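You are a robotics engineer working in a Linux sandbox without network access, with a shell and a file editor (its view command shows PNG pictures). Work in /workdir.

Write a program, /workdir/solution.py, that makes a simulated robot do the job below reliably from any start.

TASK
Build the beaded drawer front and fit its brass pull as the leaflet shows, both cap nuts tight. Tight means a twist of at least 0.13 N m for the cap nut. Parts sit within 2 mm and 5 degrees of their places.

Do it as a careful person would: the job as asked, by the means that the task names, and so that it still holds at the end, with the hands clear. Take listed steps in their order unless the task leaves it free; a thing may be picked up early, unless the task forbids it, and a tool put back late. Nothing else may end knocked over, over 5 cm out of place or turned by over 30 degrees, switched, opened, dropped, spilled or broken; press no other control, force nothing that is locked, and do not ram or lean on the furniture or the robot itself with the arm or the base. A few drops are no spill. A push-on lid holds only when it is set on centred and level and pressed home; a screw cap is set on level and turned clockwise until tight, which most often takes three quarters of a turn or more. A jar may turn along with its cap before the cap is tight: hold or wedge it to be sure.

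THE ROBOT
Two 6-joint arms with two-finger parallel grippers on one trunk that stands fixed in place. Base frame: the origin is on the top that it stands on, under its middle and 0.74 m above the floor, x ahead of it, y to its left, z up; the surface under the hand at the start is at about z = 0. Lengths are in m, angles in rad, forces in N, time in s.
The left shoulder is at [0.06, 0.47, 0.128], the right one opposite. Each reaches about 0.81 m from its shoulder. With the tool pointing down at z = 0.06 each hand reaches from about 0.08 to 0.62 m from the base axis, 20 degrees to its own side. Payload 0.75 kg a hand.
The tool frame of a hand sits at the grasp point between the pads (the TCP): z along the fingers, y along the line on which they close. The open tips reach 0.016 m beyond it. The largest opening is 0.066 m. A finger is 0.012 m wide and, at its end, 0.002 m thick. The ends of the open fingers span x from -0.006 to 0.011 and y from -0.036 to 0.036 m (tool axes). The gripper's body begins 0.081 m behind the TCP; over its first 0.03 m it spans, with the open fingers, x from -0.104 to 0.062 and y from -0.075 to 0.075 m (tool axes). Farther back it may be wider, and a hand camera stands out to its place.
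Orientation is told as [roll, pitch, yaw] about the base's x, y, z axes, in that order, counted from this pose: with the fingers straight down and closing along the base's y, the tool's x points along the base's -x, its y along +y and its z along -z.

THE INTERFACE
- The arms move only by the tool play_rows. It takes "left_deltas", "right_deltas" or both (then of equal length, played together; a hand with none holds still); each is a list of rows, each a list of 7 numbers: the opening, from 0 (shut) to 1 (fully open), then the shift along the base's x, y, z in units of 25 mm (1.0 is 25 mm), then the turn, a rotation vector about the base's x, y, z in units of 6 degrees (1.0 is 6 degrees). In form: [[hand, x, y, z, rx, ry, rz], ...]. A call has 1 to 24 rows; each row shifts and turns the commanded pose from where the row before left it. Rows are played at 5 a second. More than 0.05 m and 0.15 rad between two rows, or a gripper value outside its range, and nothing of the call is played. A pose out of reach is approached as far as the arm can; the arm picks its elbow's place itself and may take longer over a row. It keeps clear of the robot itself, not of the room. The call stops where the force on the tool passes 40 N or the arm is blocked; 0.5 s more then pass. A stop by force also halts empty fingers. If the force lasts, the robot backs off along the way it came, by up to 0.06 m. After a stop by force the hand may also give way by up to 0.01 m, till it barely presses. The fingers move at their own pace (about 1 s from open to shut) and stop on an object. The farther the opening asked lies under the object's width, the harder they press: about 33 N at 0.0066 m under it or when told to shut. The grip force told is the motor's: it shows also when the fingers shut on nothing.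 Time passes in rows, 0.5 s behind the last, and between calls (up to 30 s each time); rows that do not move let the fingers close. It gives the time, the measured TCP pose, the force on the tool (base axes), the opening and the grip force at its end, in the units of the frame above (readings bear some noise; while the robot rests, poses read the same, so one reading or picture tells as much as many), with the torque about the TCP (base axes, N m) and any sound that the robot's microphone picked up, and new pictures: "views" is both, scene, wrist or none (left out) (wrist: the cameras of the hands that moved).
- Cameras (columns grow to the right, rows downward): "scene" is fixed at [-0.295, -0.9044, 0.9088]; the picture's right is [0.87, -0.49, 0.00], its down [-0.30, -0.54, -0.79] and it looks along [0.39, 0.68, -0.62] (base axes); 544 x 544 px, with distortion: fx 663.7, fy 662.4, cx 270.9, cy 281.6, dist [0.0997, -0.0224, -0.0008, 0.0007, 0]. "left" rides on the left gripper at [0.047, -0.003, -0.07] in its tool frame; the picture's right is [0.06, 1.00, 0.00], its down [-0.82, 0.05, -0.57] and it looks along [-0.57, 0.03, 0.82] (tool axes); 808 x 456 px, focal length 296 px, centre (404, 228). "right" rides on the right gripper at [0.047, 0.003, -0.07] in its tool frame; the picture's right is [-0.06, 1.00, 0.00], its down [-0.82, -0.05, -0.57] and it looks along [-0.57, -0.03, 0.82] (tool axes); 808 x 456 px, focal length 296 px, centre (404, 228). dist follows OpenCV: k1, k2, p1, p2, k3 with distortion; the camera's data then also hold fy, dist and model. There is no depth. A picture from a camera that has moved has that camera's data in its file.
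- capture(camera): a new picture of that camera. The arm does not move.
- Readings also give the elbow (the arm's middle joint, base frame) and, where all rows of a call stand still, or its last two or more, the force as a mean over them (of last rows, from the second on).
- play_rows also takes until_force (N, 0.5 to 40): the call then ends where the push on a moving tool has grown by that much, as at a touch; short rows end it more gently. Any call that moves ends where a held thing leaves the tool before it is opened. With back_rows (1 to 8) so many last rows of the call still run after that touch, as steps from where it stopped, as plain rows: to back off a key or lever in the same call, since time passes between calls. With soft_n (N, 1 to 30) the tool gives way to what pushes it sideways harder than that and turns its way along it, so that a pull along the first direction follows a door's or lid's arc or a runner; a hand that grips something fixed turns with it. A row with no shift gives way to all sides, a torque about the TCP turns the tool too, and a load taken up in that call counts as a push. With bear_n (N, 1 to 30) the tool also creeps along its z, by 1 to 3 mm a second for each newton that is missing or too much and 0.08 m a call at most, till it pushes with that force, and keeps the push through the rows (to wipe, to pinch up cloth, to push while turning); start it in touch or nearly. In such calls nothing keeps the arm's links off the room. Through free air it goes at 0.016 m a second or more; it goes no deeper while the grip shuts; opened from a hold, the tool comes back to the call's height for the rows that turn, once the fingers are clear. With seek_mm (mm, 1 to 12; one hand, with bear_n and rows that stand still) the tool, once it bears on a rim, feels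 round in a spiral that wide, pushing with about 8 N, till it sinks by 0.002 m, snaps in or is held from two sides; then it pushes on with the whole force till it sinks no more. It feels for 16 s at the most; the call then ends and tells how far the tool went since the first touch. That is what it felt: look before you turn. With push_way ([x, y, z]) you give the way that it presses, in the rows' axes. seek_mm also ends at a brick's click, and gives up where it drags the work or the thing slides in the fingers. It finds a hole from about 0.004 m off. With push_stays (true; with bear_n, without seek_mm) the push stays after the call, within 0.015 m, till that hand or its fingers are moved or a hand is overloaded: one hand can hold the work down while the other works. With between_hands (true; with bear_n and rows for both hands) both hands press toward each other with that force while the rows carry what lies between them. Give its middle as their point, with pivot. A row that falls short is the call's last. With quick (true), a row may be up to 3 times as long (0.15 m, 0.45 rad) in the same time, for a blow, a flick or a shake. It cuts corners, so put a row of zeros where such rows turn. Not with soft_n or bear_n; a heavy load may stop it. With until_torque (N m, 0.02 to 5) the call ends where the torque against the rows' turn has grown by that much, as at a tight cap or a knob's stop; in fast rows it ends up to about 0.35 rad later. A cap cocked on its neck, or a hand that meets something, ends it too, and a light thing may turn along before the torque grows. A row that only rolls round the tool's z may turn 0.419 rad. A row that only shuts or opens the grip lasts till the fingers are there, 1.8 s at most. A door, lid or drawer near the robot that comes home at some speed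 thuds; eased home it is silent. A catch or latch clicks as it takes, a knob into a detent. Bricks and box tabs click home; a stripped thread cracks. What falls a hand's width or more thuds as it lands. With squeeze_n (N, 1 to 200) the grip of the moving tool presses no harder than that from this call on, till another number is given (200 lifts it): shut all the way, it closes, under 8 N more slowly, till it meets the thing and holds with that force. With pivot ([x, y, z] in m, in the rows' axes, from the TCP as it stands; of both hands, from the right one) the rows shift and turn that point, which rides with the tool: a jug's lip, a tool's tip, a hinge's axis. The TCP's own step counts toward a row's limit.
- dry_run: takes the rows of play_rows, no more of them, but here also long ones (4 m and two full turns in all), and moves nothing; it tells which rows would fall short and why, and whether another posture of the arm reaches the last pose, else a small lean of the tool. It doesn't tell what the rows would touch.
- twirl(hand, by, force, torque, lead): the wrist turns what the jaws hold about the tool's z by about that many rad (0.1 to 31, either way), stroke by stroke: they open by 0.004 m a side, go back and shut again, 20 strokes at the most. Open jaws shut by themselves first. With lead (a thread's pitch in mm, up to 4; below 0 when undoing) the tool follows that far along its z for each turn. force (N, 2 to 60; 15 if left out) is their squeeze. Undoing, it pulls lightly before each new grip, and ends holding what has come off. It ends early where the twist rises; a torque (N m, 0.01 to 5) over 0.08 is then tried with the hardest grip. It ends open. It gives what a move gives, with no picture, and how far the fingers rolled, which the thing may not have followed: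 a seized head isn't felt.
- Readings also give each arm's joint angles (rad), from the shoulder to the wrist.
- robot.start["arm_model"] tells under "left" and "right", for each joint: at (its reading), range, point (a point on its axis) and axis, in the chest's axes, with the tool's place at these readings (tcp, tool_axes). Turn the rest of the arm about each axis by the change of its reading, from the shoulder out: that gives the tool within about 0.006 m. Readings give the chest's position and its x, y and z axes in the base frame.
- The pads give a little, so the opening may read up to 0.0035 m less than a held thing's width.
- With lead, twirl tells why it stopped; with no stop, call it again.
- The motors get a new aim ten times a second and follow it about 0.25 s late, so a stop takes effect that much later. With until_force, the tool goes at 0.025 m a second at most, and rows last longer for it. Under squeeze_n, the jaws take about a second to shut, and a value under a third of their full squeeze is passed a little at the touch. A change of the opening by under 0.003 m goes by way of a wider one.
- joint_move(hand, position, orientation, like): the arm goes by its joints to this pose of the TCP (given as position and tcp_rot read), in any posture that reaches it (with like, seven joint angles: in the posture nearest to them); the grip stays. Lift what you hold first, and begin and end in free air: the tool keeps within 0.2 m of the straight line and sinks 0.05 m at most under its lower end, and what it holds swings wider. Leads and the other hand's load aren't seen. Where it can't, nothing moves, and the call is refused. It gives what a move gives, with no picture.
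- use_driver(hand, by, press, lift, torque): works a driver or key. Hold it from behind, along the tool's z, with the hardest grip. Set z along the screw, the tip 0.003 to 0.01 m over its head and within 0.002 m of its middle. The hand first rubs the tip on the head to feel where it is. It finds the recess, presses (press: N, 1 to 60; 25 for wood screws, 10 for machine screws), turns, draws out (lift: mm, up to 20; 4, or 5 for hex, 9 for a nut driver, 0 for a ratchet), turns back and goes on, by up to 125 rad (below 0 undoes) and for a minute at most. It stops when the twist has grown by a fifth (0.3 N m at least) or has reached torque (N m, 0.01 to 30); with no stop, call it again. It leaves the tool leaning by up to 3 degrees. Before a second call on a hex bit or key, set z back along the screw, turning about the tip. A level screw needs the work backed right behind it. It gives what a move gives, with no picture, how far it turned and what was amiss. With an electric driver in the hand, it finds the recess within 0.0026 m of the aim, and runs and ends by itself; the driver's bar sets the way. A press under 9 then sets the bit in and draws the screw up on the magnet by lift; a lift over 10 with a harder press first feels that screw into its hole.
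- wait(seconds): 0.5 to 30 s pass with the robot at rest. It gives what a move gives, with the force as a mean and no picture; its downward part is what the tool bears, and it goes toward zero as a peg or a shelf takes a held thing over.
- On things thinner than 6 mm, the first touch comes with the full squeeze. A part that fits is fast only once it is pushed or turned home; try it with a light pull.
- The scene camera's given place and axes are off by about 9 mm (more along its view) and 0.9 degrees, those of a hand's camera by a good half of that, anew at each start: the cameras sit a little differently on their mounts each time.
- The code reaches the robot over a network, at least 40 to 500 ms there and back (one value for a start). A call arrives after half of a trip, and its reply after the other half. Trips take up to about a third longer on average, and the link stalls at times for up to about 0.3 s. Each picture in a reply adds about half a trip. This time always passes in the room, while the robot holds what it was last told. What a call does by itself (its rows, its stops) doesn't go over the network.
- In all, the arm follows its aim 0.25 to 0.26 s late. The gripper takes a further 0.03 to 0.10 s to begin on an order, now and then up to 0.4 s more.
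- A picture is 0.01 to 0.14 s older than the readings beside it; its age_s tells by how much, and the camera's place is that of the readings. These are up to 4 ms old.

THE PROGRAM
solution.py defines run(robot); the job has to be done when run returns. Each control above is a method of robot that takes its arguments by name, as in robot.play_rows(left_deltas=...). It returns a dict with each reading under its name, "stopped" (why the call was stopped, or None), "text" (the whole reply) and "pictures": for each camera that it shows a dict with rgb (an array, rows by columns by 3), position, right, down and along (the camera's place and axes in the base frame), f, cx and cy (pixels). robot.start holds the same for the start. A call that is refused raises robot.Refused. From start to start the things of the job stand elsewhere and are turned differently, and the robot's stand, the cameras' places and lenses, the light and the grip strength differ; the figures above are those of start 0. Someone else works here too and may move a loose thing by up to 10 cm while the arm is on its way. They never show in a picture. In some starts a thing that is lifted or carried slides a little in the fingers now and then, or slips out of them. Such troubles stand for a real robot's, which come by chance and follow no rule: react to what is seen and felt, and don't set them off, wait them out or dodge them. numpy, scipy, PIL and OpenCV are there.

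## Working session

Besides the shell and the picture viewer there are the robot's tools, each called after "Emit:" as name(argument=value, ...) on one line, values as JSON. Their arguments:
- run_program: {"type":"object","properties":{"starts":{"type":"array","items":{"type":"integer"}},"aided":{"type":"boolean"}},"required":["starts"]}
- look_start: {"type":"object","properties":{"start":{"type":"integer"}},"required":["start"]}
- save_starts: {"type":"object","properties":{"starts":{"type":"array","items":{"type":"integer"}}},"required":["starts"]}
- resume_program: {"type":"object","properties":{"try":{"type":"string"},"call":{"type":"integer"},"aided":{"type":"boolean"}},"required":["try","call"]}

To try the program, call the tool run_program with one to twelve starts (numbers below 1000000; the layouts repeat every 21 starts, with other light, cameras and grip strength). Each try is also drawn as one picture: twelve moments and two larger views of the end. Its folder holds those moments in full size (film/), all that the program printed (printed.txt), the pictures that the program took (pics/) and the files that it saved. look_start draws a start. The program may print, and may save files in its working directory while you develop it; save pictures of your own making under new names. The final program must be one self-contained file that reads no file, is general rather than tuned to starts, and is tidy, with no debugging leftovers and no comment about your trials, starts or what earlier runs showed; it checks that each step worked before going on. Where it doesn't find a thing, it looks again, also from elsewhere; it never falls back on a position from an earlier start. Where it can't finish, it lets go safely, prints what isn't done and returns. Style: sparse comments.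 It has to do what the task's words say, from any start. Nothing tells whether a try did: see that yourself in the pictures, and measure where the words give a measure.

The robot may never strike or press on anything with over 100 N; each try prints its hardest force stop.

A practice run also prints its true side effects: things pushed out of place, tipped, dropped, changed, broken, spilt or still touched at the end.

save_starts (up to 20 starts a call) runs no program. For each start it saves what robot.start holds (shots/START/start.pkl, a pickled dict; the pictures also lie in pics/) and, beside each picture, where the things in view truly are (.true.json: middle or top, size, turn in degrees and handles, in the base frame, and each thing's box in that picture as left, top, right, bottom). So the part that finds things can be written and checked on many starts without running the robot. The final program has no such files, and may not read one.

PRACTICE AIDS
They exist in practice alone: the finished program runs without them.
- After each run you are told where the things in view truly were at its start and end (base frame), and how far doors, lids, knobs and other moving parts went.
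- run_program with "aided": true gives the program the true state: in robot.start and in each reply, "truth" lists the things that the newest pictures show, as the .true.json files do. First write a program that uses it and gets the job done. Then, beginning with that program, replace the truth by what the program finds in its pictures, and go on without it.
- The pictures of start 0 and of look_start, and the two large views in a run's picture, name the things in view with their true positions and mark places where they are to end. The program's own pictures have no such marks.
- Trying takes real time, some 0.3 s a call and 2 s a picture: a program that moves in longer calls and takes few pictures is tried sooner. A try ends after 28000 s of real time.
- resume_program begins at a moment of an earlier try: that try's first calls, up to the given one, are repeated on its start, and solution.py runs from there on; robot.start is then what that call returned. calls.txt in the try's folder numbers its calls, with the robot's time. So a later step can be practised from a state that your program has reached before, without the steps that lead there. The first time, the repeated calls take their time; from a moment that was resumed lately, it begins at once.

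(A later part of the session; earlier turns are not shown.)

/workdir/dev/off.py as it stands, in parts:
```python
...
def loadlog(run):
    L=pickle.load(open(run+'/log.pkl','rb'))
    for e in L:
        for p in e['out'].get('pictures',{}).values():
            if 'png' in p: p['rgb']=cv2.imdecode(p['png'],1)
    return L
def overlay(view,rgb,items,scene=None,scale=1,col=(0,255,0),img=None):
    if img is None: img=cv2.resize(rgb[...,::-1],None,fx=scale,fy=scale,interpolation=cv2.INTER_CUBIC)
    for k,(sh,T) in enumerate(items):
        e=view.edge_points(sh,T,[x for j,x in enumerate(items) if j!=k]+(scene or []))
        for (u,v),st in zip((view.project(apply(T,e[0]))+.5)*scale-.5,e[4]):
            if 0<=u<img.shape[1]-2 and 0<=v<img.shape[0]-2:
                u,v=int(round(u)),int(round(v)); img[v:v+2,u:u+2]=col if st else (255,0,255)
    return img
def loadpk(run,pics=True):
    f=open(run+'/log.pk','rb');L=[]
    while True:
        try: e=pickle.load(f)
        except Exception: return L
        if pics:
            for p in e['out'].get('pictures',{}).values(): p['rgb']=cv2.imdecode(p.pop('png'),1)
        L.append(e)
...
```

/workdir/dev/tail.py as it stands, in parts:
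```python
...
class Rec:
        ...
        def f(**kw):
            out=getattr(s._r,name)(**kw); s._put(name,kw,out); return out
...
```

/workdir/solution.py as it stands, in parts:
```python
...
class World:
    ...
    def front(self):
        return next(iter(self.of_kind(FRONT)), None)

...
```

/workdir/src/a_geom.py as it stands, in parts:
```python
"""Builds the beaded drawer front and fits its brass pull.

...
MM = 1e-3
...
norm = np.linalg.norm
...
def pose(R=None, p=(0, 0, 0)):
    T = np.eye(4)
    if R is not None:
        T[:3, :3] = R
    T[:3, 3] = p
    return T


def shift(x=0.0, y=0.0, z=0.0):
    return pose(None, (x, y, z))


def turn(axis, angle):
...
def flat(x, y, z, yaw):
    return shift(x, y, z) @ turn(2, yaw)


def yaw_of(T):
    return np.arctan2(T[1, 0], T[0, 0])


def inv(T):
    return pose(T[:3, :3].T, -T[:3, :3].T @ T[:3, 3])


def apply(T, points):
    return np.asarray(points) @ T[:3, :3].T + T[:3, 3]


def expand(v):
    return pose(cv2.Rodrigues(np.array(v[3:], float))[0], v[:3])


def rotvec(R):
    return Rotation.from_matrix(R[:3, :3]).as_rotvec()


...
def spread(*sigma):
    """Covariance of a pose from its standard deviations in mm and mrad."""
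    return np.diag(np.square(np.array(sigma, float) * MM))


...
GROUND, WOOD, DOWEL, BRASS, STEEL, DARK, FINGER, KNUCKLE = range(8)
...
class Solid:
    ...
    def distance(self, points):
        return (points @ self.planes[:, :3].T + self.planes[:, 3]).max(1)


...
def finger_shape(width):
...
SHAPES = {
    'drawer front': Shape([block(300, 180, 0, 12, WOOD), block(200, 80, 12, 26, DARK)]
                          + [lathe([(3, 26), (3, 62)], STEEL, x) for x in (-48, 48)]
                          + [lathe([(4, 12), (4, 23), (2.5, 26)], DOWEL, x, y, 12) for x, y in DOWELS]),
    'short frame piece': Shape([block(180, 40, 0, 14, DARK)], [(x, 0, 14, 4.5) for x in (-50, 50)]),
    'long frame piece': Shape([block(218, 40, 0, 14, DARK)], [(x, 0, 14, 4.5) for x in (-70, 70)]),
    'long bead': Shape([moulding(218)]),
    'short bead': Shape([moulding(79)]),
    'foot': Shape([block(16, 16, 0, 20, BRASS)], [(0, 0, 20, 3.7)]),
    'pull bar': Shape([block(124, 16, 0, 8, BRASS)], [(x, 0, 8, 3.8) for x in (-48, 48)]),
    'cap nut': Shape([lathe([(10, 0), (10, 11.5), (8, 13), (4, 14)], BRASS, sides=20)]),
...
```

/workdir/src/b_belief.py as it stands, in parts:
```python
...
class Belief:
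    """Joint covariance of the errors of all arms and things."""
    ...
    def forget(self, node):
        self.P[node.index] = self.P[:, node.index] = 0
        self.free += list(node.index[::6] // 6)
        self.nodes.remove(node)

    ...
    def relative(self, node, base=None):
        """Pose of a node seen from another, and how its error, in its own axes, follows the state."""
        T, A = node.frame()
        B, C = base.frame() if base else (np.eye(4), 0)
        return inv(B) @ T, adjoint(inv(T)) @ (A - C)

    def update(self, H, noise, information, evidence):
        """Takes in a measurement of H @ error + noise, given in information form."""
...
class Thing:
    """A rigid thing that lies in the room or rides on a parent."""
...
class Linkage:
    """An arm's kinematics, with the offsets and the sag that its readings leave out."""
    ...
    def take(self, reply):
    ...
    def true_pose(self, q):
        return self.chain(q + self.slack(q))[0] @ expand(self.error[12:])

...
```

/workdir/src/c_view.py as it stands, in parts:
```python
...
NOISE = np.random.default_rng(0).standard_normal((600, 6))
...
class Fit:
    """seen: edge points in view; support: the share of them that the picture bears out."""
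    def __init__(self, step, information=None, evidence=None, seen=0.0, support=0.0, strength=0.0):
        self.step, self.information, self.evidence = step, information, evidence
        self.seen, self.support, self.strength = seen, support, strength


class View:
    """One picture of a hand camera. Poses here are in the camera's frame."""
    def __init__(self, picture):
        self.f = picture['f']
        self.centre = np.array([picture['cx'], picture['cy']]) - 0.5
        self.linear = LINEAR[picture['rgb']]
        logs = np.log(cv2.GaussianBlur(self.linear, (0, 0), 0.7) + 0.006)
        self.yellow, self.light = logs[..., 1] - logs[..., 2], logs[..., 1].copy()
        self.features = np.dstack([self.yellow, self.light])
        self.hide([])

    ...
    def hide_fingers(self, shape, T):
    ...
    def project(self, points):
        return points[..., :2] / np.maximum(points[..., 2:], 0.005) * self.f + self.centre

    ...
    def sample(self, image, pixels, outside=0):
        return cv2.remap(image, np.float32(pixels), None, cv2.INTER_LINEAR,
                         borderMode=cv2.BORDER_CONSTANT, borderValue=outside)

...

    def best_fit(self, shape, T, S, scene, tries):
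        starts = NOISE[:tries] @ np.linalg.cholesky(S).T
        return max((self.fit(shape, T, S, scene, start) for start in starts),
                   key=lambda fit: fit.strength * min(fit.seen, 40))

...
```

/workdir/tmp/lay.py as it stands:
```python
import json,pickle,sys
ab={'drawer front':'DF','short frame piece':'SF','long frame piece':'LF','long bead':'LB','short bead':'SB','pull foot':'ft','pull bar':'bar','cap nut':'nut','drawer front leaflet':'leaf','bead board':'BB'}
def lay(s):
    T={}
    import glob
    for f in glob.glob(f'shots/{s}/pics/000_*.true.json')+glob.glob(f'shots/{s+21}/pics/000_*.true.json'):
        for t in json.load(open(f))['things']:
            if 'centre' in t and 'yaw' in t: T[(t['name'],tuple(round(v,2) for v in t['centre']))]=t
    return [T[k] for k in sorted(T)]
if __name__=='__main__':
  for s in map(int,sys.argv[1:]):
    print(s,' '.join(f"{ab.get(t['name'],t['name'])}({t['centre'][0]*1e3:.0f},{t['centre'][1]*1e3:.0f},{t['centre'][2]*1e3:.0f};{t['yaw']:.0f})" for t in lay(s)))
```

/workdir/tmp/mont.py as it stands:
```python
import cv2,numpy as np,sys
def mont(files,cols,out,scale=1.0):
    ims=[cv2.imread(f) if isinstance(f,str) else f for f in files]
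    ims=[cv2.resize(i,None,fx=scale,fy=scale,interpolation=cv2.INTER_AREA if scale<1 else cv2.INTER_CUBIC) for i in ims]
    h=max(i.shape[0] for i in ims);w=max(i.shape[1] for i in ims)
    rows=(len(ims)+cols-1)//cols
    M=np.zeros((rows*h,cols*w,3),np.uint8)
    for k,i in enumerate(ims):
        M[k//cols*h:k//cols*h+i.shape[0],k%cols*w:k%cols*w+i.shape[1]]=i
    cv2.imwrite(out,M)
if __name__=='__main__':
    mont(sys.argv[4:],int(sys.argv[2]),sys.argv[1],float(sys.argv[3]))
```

```bash
cd /workdir && cat > src/d_world.py <<'E'

# ---------------------------------------------------------------- finding and following things

FRONT = 'drawer front'
NEEDED = {'short frame piece': 2, 'long frame piece': 2, 'long bead': 2, 'short bead': 2,
          'foot': 2, 'pull bar': 1, 'cap nut': 2}
JITTER = spread(0.1, 0.1, 0.1, 0.5, 0.5, 0.5)
CELL, CORNER, CELLS = 1.5 * MM, np.array([-0.12, -0.66]), (620, 880)


def opened(mask, radius):
    """The part of a map's mask that discs of this radius cover."""
    core = cv2.distanceTransform(np.uint8(mask), cv2.DIST_L2, 3) * CELL > radius
    return cv2.distanceTransform(np.uint8(~core), cv2.DIST_L2, 3) * CELL < radius + 2 * CELL


class Plan:
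    """A picture laid onto a map of the table."""

    def __init__(self, view):
        C = inv(view.pose) @ shift(*CORNER, 0.012)
        K = np.array([[view.f, 0, view.centre[0]], [0, view.f, view.centre[1]], [0, 0, 1]])
        H = K @ np.c_[C[:3, :2] * CELL, C[:3, 3]]
        rows, columns = np.indices(view.light.shape)
        rays = view.rays(np.c_[columns.ravel(), rows.ravel()]) @ view.pose[2, :3]
        usable = (view.hidden == 0) & (rays.reshape(rows.shape) < -0.55)
        layers = np.dstack([view.yellow, view.light, view.red, np.float32(usable)])
        layers = cv2.warpPerspective(layers, H, CELLS, flags=cv2.INTER_LINEAR | cv2.WARP_INVERSE_MAP)
        ahead = H[2, 0] * np.arange(CELLS[0]) + H[2, 1] * np.arange(CELLS[1])[:, None] + H[2, 2] > 0.03
        self.shown = (layers[..., 3] > 0.99) & ahead
        bright = np.percentile(view.light[usable][::7], 70)
        warm = usable & (view.light > bright - 0.7)
        warm &= view.yellow > np.percentile(view.yellow[warm][::7], 85) - 0.6
        self.yellow = layers[..., 0] - np.percentile(view.yellow[warm][::7], 70)
        self.light = layers[..., 1] - bright
        red = layers[..., 2] - np.median(view.red[warm][::7])
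        self.wood = self.shown & (self.yellow > -0.58) & (self.light > -1.5) & (red > -0.4)
        self.glare = self.shown & (layers[..., 1] > -0.05)

    def masks(self, stuff):
        if stuff == BRASS:
            return [self.yellow > level for level in np.arange(-0.45, 0.75, 0.1)]
        dark = [self.light < -d for d in (0.9, 1.4, 1.9)] + [self.yellow < -d for d in (0.5, 0.65)]
        return dark + [mask & ~opened(mask & self.shown, 0.031) for mask in dark[1::2]]

    def patches(self, stuff):
        """Boxes round the patches of this material that lie among wood: x, y, length, width, yaw."""
        for mask in self.masks(stuff):
            for contour in cv2.findContours(np.uint8(mask & self.shown), cv2.RETR_LIST, cv2.CHAIN_APPROX_SIMPLE)[0]:
                area = -cv2.contourArea(contour, True)
                if area * CELL ** 2 < (9 * MM) ** 2:
                    continue
                middle, (a, b), angle = cv2.minAreaRect(contour)
                corners = cv2.boxPoints((middle, (a + 6, b + 6), angle))
                around = np.linspace(corners, np.roll(corners, 1, axis=0), 8).reshape(-1, 2)
                i, j = np.clip(around, 0, np.array(CELLS) - 1).astype(int).T
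                if area > 0.55 * a * b and (self.wood | self.glare)[j, i].sum() > max(6, 0.6 * self.shown[j, i].sum()):
                    yield (*(CORNER + CELL * np.array(middle)), (max(a, b) + 1) * CELL, (min(a, b) + 1) * CELL,
                           np.radians(angle + 90 * (b > a)))

    def guesses(self, kinds):
        """Poses that the patches suggest, as (whole, kind, x, y, yaw); a cut patch may be either end."""
        patches = {}
        for kind in kinds:
            body = SHAPES[kind].solids[kind == FRONT]
            length, width, height = np.ptp(body.points, axis=0)
            if body.stuff not in patches:
                patches[body.stuff] = list(self.patches(body.stuff))
            for x, y, a, b, yaw in patches[body.stuff]:
                if 0.7 * width - 2 * MM < b < 1.15 * width + height and a < 1.08 * length + height:
                    if a > 0.88 * length - 3 * MM:
                        yield True, kind, x, y, yaw
                    elif a > max(0.45 * length, 0.045):
                        for reach in ((length - a) / 2, (a - length) / 2):
                            yield False, kind, x + reach * np.cos(yaw), y + reach * np.sin(yaw), yaw


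def resting(kind):
    """Likely height of a loose thing's bottom, and the doubt about it in mm."""
    return (0, 0.2) if kind == FRONT else (0.012, 3) if kind == 'pull bar' else (0.004, 3)


def overlap(shape, T, other, U):
    boxes = [((P[0, 3] / MM, P[1, 3] / MM), tuple(s.size[:2] / MM), np.degrees(yaw_of(P)))
             for s, P in ((shape, T), (other, U))]
    return cv2.rotatedRectangleIntersection(*boxes)[0] != cv2.INTERSECT_NONE


class World:
    def __init__(self):
        self.belief = Belief()
        self.things = []
        self.front = None
        self.clear = np.zeros(CELLS[::-1], bool)
        self.heights = np.zeros(CELLS[::-1])

    def add(self, kind, T, sigma):
        thing = Thing(self.belief, kind, T, spread(sigma, sigma, resting(kind)[1], 1, 1, 20 * sigma))
        self.things.append(thing)
        return thing

    def remove(self, thing):
        self.things.remove(thing)
        self.belief.forget(thing)

    def open_view(self, arm):
        """The arm's newest picture, with the camera's mount calibrated on the fingers."""
        view, fingers = View(arm.reply['pictures'][arm.side]), finger_shape(arm.width)
        T, H = self.belief.relative(arm, arm.camera)
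        S = H @ self.belief.P @ H.T + 4 * JITTER
        held = [(t.shape, T @ t.local) for t in self.things if t.parent is arm]
        fit = view.best_fit(fingers, T, S, held, 16 if S[0, 0] > (2 * MM) ** 2 else 1)
        if fit.support > 0.6 and fit.seen > 30:
            self.belief.update(H, 4 * JITTER, fit.information, fit.evidence)
        view.hide_fingers(fingers, inv(arm.camera.local))
        view.arm, view.q, view.pose = arm, arm.q, arm.camera.pose
        return view

    def scene(self, view, without=None):
        back = inv(view.pose)
        return [(t.shape, back @ t.pose) for t in self.things if t is not without]

    def follow(self, view, thing, tries=1, starts=()):
        """Fits a thing where it is expected, and learns from the fit if the picture bears it out."""
        T, H = self.belief.relative(thing, view.arm.camera)
        if not view.covers(thing.shape, T):
            return Fit(np.zeros(6))
        S = H @ self.belief.P @ H.T + JITTER
        fit = view.best_fit(thing.shape, T, S, self.scene(view, thing), tries, starts)
        if fit.good:
            self.belief.update(H, JITTER, fit.information, fit.evidence)
            view.pose = view.arm.camera.pose
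        return fit

    def register(self, view):
        """Finds the drawer front in a view whose camera may be far from where it is read."""
        best, back = None, inv(view.pose)
        for _, _, x, y, yaw in distinct(Plan(view).guesses([FRONT])):
            T = back @ flat(x, y, 0, yaw)
            fit = view.best_fit(SHAPES[FRONT], T, spread(8, 8, 12, 40, 40, 40), [], 4)
            if fit.seen > 80 and fit.support > 0.75 and (best is None or fit.strength > best[0]):
                best = fit.strength, view.pose @ T @ expand(fit.step)
        if best is None:
            return False
        T = best[1]
        if self.front is None:
            self.front = self.add(FRONT, flat(*T[:2, 3], 0, yaw_of(T)), 40)
        change = inv(self.front.pose) @ T
        if change[0, 0] < 0:
            change = change @ turn(2, np.pi)
        return self.follow(view, self.front, 1, [np.r_[change[:3, 3], rotvec(change)]]).good

    def rate(self, views, kind, x, y, yaw):
        """Fits a guess in the views that show it best; gives its mean strength and its pose."""
        z, doubt = resting(kind)
        shape, T = SHAPES[kind], flat(x, y, z, yaw)
        P, noise = spread(3, 3, doubt, 1, 1, 400 if kind == 'foot' else 30), spread(2, 2, 2, 4, 4, 4)
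        cover = [view.covers(shape, inv(view.pose) @ T) for view in views]
        fits = []
        for k in np.argsort(cover)[::-1][:4]:
            if cover[k] < 0.5 * max(cover) or not cover[k]:
                break
            tries = 1 if any(f.good for f in fits) else 5 if kind == 'foot' else 2
            fit = views[k].best_fit(shape, inv(views[k].pose) @ T, P + noise, self.scene(views[k]), tries)
            if fit.good:
                gain = P @ np.linalg.inv(P + noise)
                after = np.linalg.inv(np.linalg.inv(P + noise) + fit.information)
                T, P = T @ expand(gain @ fit.step), P - gain @ (P + noise - after) @ gain.T
            if fit.seen > 10:
                fits.append(fit)
                if not any(f.good for f in fits) and len(fits) > 1:
                    break
        if not fits:
            return 0.0, T
        return np.average([f.strength for f in fits], weights=[f.seen for f in fits]), T

    def missing(self):
        return [kind for kind, count in NEEDED.items() if sum(t.kind == kind for t in self.things) < count]

    def occupied(self, kind, T):
        return any(overlap(SHAPES[kind], T, t.shape, t.pose) for t in self.things if t.parent is None)

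    def discover(self, views):
        """Adds the missing parts that these views show, and maps the bare wood."""
        guesses = []
        for view in views:
            plan = Plan(view)
            guesses += plan.guesses(self.missing())
            self.clear |= opened(plan.wood, 0.012) & plan.wood
        for whole in (True, False):
            offers = [(*self.rate(views, kind, x, y, yaw), kind)
                      for _, kind, x, y, yaw in distinct(g for g in guesses if g[0] == whole)
                      if kind in self.missing() and not self.occupied(kind, flat(x, y, 0, yaw))]
            self.offers = getattr(self, 'offers', []) + offers
            for strength, T, kind in sorted(offers, key=lambda offer: -offer[0]):
                if strength > 0.6 and kind in self.missing() and not self.occupied(kind, T):
                    self.add(kind, flat(*T[:3, 3], yaw_of(T)), 3).strength = strength
        blocked = np.uint8(~self.clear)
        for thing in self.things:
            outline = (apply(thing.pose, thing.shape.corners)[:, :2] - CORNER) / CELL
            hull = cv2.convexHull(np.int32(outline))
            cv2.fillConvexPoly(blocked, hull, 0)
            cv2.polylines(blocked, [hull], True, 0, 12)
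        self.heights = np.minimum(0.27, 1.8 * CELL * cv2.distanceTransform(blocked, cv2.DIST_L2, 3))


def distinct(guesses):
    kept = []
    for guess in guesses:
        if not any(g[1] == guess[1] and np.hypot(g[2] - guess[2], g[3] - guess[3]) < 7 * MM for g in kept):
            kept.append(guess)
    return kept

E
python - <<'E'
p='/workdir/src/c_view.py';s=open(p).read()
s=s.replace('''        self.seen, self.support, self.strength = seen, support, strength
''','''        self.seen, self.support, self.strength = seen, support, strength
        self.good = seen >= 15 and support > 0.55
''')
s=s.replace('''        self.yellow, self.light = logs[..., 1] - logs[..., 2], logs[..., 1].copy()
''','''        self.light = logs[..., 1].copy()
        self.red, self.yellow = logs[..., 0] - self.light, self.light - logs[..., 2]
''')
s=s.replace('''    def best_fit(self, shape, T, S, scene, tries):
        starts = NOISE[:tries] @ np.linalg.cholesky(S).T
''','''    def covers(self, shape, T):
        """How well a pose is shown: the share of it in view, over its distance."""
        P = apply(T, np.linspace(shape.corners, shape.corners[::-1], 7).reshape(-1, 3))
        shown = (self.sample(self.hidden, self.project(P)[None], 1)[0] == 0) & (P[:, 2] > 0.03)
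        return shown.mean() / norm(T[:3, 3]) if norm(T[:3, 3]) < 0.6 else 0.0

    def best_fit(self, shape, T, S, scene, tries, starts=()):
        starts = [*starts, *NOISE[:tries] @ np.linalg.cholesky(S).T]
''')
open(p,'w').write(s)
E
cat > tmp/t1.py <<'E'
exec(open('/workdir/dev/off.py').read())
NM={'pull foot':'foot'}
for run in (sorted(glob.glob('runs/007*')) if len(sys.argv)<2 else ['runs/007_start'+a for a in sys.argv[1:]]):
    L=loadpk(run); W=World(); arms={h:Linkage(W.belief,h,L[0]['out']) for h in('left','right')}
    E=[e for e in L[1:] if e['out'].get('pictures')]
    t=time.time();V=[];reg={'left':0,'right':0};o=[]
    for e in E:
        h=list(e['out']['pictures'])[0];a=arms[h]
        a.take(e['out']);a.reply=e['out']
        v=W.open_view(a);V.append(v);v.rgb=e['out']['pictures'][h]['rgb']
        if not reg[h]: reg[h]=W.register(v);o.append('R' if reg[h] else '-')
        else: f=W.follow(v,W.front,3);o.append('%.0f'%(f.support*9) if f.seen>15 else '.')
    for v in V: v.pose=v.arm.true_pose(v.q)@v.arm.camera.local
    t1=time.time();W.discover(V)
    tr=[x for x in lay(int(run.split('start')[1])) if NM.get(x['name'],x['name']) in SHAPES]
    o=[''.join(o)];used=set()
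    for th in W.things:
        c=apply(th.pose,(0,0,th.shape.size[2]/2))
        m=min(range(len(tr)),key=lambda j:norm(tr[j]['centre']-c)); d=(c-tr[m]['centre'])*1e3
        if norm(d)<20 and NM.get(tr[m]['name'],tr[m]['name'])==th.kind: used.add(m);o.append('%.0f'%norm(d))
        else: o.append(f'?{th.kind[:9]}{(c*1e3).round()}')
    print(run[-2:],'%.0f+%.0fs'%(t1-t,time.time()-t1),*o,'min %.2f'%min(getattr(t,'strength',1) for t in W.things),'MISS',[(tr[j]['name'],np.round(tr[j]['centre'][:2],2).tolist()) for j in range(len(tr)) if j not in used][:4])
if len(sys.argv)==2:
    print(*[f'{k[:8]}({T[0,3]*1e3:.0f},{T[1,3]*1e3:.0f}){s:.2f}' for s,T,k in W.offers if s>.4],len(W.offers))
    ims=[overlay(v,v.rgb,W.scene(v))[:300] for v in V]
    ims.append(cv2.resize(cv2.cvtColor(np.uint8(np.where(W.clear,255,W.heights*600)).T[::-1,::-1],8),(426,300)))
    mont(ims,3,'tmp/a.png',.62)
E
OMP_NUM_THREADS=1 python tmp/t1.py
```

```text
t1 4+16s ---R888878---R999699 4 7 11 9 12 6 6 3 12 6 6 8 ?short bea[ 446. -450.   14.] ?long bead[ 185. -553.   15.] min 0.63 MISS [('long bead', [0.45, -0.37]), ('short bead', [0.37, -0.43])]
12 4+25s R798999998---R99999. 2 3 4 5 4 4 4 3 2 2 3 4 3 ?long bead[ 738. -245.   20.] min 0.62 MISS [('long bead', [0.43, -0.2])]
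14 2+14s R6899989.9---R99996. 8 11 11 ?foot[762. 145.  13.] 5 7 12 7 11 5 8 8 7 7 min 0.61 MISS [('pull foot', [0.15, -0.18])]
15 2+15s R899999878------R9.. 4 7 6 3 3 6 5 4 3 3 5 ?long bead[ 743. -246.   16.] 3 16 min 0.63 MISS [('long bead', [0.43, -0.17])]
17 3+11s R7999989.8---R9999.. 2 3 4 2 4 3 4 3 2 1 1 3 2 3 min 0.61 MISS []
18 3+13s R899999898------R7.. 4 7 8 2 2 2 8 7 3 3 5 ?short bea[427. -80.  18.] 4 ?long bead[ 752. -220.   15.] min 0.64 MISS [('long bead', [0.43, -0.16]), ('short bead', [0.39, -0.22])]
19 2+12s ---R998798R689999999 5 4 6 5 4 5 5 6 4 5 4 4 19 5 min 0.63 MISS []
20 3+15s ---R797787--R9999999 4 7 4 4 5 5 5 2 3 4 6 4 5 min 0.66 MISS [('long bead', [0.43, -0.36])]
t4 2+13s R6321421.7--R99998.9 5 7 7 5 9 5 5 14 12 5 9 5 5 6 min 0.63 MISS []
t8 2+16s --R8899777R7889999.9 4 5 8 4 6 4 7 9 4 4 5 ?short bea[ 460. -189.   18.] 4 min 0.67 MISS [('long bead', [0.46, -0.26]), ('short bead', [0.38, -0.32])]
```

```bash
cd /workdir && ls . src dev tmp runs && wc -l src/*.py && cat src/a_geom.py
```

```text
.:
__pycache__
dev
pics
runs
shots
solution.py
src
start0
tmp

dev:
an1.py
an2.py
an3.py
an4.py
an5.py
an6.py
an7.py
cal0.py
kin.py
mk.sh
off.py
p7.py
p8.py
probe_base.py
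tail.py
vis0.py

runs:
003_start0
004_start0
004_start21
004_start42
005_start0
006_start1
006_start10
006_start12
006_start14
006_start15
006_start17
006_start18
006_start19
006_start20
006_start4
006_start5
006_start8
007_start1
007_start12
007_start14
007_start15
007_start17
007_start18
007_start19
007_start20
007_start4
007_start8
008_start1

src:
a_geom.py
b_belief.py
c_view.py
d_world.py
e_arm.py

tmp:
a.png
b.png
init.pkl
lay.py
mont.py
res.pkl
sv.py
sv2.py
sv3.py
t1.py
t2.py
t3.py
  174 src/a_geom.py
  175 src/b_belief.py
  209 src/c_view.py
  213 src/d_world.py
   99 src/e_arm.py
  870 total
"""Builds the beaded drawer front and fits its brass pull.

A Kalman filter holds the arms' calibration and the pose of every part; it is fed by fitting
the parts' outlines to the hand cameras' pictures. Each part is looked at, carried, lined up
in view of its place, set down and checked.
"""
import itertools

import cv2
import numpy as np
from scipy.spatial import ConvexHull
from scipy.spatial.transform import Rotation

MM = 1e-3
DOWN = np.diag([-1.0, 1.0, -1.0])
norm = np.linalg.norm


# ---------------------------------------------------------------- geometry

def pose(R=None, p=(0, 0, 0)):
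    T = np.eye(4)
    if R is not None:
        T[:3, :3] = R
    T[:3, 3] = p
    return T


def shift(x=0.0, y=0.0, z=0.0):
    return pose(None, (x, y, z))


def turn(axis, angle):
    i, j = (axis + 1) % 3, (axis + 2) % 3
    T = np.eye(4)
    T[i, i] = T[j, j] = np.cos(angle)
    T[j, i] = np.sin(angle)
    T[i, j] = -T[j, i]
    return T


def flat(x, y, z, yaw):
    return shift(x, y, z) @ turn(2, yaw)


def yaw_of(T):
    return np.arctan2(T[1, 0], T[0, 0])


def inv(T):
    return pose(T[:3, :3].T, -T[:3, :3].T @ T[:3, 3])


def apply(T, points):
    return np.asarray(points) @ T[:3, :3].T + T[:3, 3]


def expand(v):
    return pose(cv2.Rodrigues(np.array(v[3:], float))[0], v[:3])


def rotvec(R):
    return Rotation.from_matrix(R[:3, :3]).as_rotvec()


def adjoint(T):
    R = T[:3, :3]
    return np.block([[R, np.cross(T[:3, 3], R.T).T], [np.zeros((3, 3)), R]])


def spread(*sigma):
    """Covariance of a pose from its standard deviations in mm and mrad."""
    return np.diag(np.square(np.array(sigma, float) * MM))


def wrap(angle, period=2 * np.pi):
    return (angle + period / 2) % period - period / 2


# ---------------------------------------------------------------- shapes

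GROUND, WOOD, DOWEL, BRASS, STEEL, DARK, FINGER, KNUCKLE = range(8)
YELLOWNESS = np.array([0.25, 0.0, 0.45, 0.7, -0.5, -0.5, -0.4, -0.4])


class Solid:
    """A convex body of one material."""

    def __init__(self, points, stuff):
        self.points, self.stuff = np.array(points, float), stuff
        hull = ConvexHull(self.points)
        _, first, face = np.unique(hull.equations.round(5) + 0.0, axis=0,
                                   return_index=True, return_inverse=True)
        face = face.ravel()
        self.planes = hull.equations[first]
        self.edges = np.array([(*np.delete(hull.simplices[i], k), face[i], face[j])
                               for i, near in enumerate(hull.neighbors)
                               for k, j in enumerate(near) if face[i] < face[j]])
        normals = self.planes[self.edges[:, 2:], :3]
        self.sharp = (normals[:, 0] * normals[:, 1]).sum(1) < 0.3
        self.centre = self.points.mean(0)
        self.radius = norm(self.points - self.centre, axis=1).max()

    def hit(self, eye, rays):
        depth = np.full(len(rays), np.inf)
        to = self.centre - eye
        near = (rays @ to) ** 2 >= (to @ to - self.radius ** 2) * (rays * rays).sum(1)
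        if near.any():
            slope = rays[near] @ self.planes[:, :3].T + 1e-12
            t = -(self.planes[:, :3] @ eye + self.planes[:, 3]) / slope
            enter = np.where(slope < 0, t, -np.inf).max(1)
            leave = np.where(slope > 0, t, np.inf).min(1)
            depth[near] = np.where((enter < leave) & (enter > 0), enter, np.inf)
        return depth

    def distance(self, points):
        return (points @ self.planes[:, :3].T + self.planes[:, 3]).max(1)


def block(length, width, low, high, stuff):
    corners = itertools.product((-length / 2, length / 2), (-width / 2, width / 2), (low, high))
    return Solid(np.array(list(corners)) * MM, stuff)


def lathe(profile, stuff, x=0, y=0, sides=16):
    angles = np.arange(sides) * 2 * np.pi / sides
    return Solid([np.array([x + r * np.cos(a), y + r * np.sin(a), z]) * MM
                  for r, z in profile for a in angles], stuff)


def moulding(length):
    arc = [(4.4 * np.cos(a), 17.6 + 4.4 * np.sin(a)) for a in np.radians([0, 25, 50, 75])]
    half = [(3.0, 0), (4.4, 1.5), *arc, (0, 22)]
    return Solid([np.array([end * length / 2, side * y, z]) * MM
                  for end in (-1, 1) for side in (-1, 1) for y, z in half], BRASS)


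class Shape:
    """Solids, and the rims of holes as (x, y, z, radius) in mm; the origin is the bottom's middle."""

    def __init__(self, solids, rims=()):
        self.solids = list(solids)
        self.rims = np.array(rims, float).reshape(-1, 4) * MM
        points = np.vstack([s.points for s in self.solids])
        self.size = np.ptp(points, axis=0)
        self.corners = np.array(list(itertools.product(*zip(points.min(0), points.max(0)))))

    def joined(self, other, T):
        return Shape(self.solids + [Solid(apply(T, s.points), s.stuff) for s in other.solids])


def finger_shape(width):
    wedge = [(x, y, 16) for x in (-2.5, 7.7) for y in (0.1, 0.9)]
    wedge += [(x, y, -55) for x in (-28.4, 21.6) for y in (7.5, 33.4)]
    knuckle = [(25.5 + 8 * np.cos(a), y, -56 + 8 * np.sin(a))
               for a in np.arange(10) * np.pi / 5 for y in (7.5, 26)]
    return Shape(Solid((np.array(points) * MM + (0, width / 2, 0)) * (1, side, 1), stuff)
                 for points, stuff in ((wedge, FINGER), (knuckle, KNUCKLE)) for side in (-1, 1))


DOWELS = [(a * x, b * y) for x, y in ((70, 70), (130, 50)) for a in (-1, 1) for b in (-1, 1)]
SHAPES = {
    'drawer front': Shape([block(300, 180, 0, 12, WOOD), block(200, 80, 12, 26, DARK)]
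                          + [lathe([(3, 26), (3, 62)], STEEL, x) for x in (-48, 48)]
                          + [lathe([(4, 12), (4, 23), (2.5, 26)], DOWEL, x, y, 12) for x, y in DOWELS]),
    'short frame piece': Shape([block(180, 40, 0, 14, DARK)], [(x, 0, 14, 4.5) for x in (-50, 50)]),
    'long frame piece': Shape([block(218, 40, 0, 14, DARK)], [(x, 0, 14, 4.5) for x in (-70, 70)]),
    'long bead': Shape([moulding(218)]),
    'short bead': Shape([moulding(79)]),
    'foot': Shape([block(16, 16, 0, 20, BRASS)], [(0, 0, 20, 3.7)]),
    'pull bar': Shape([block(124, 16, 0, 8, BRASS)], [(x, 0, 8, 3.8) for x in (-48, 48)]),
    'cap nut': Shape([lathe([(10, 0), (10, 11.5), (8, 13), (4, 14)], BRASS, sides=20)]),
}
```

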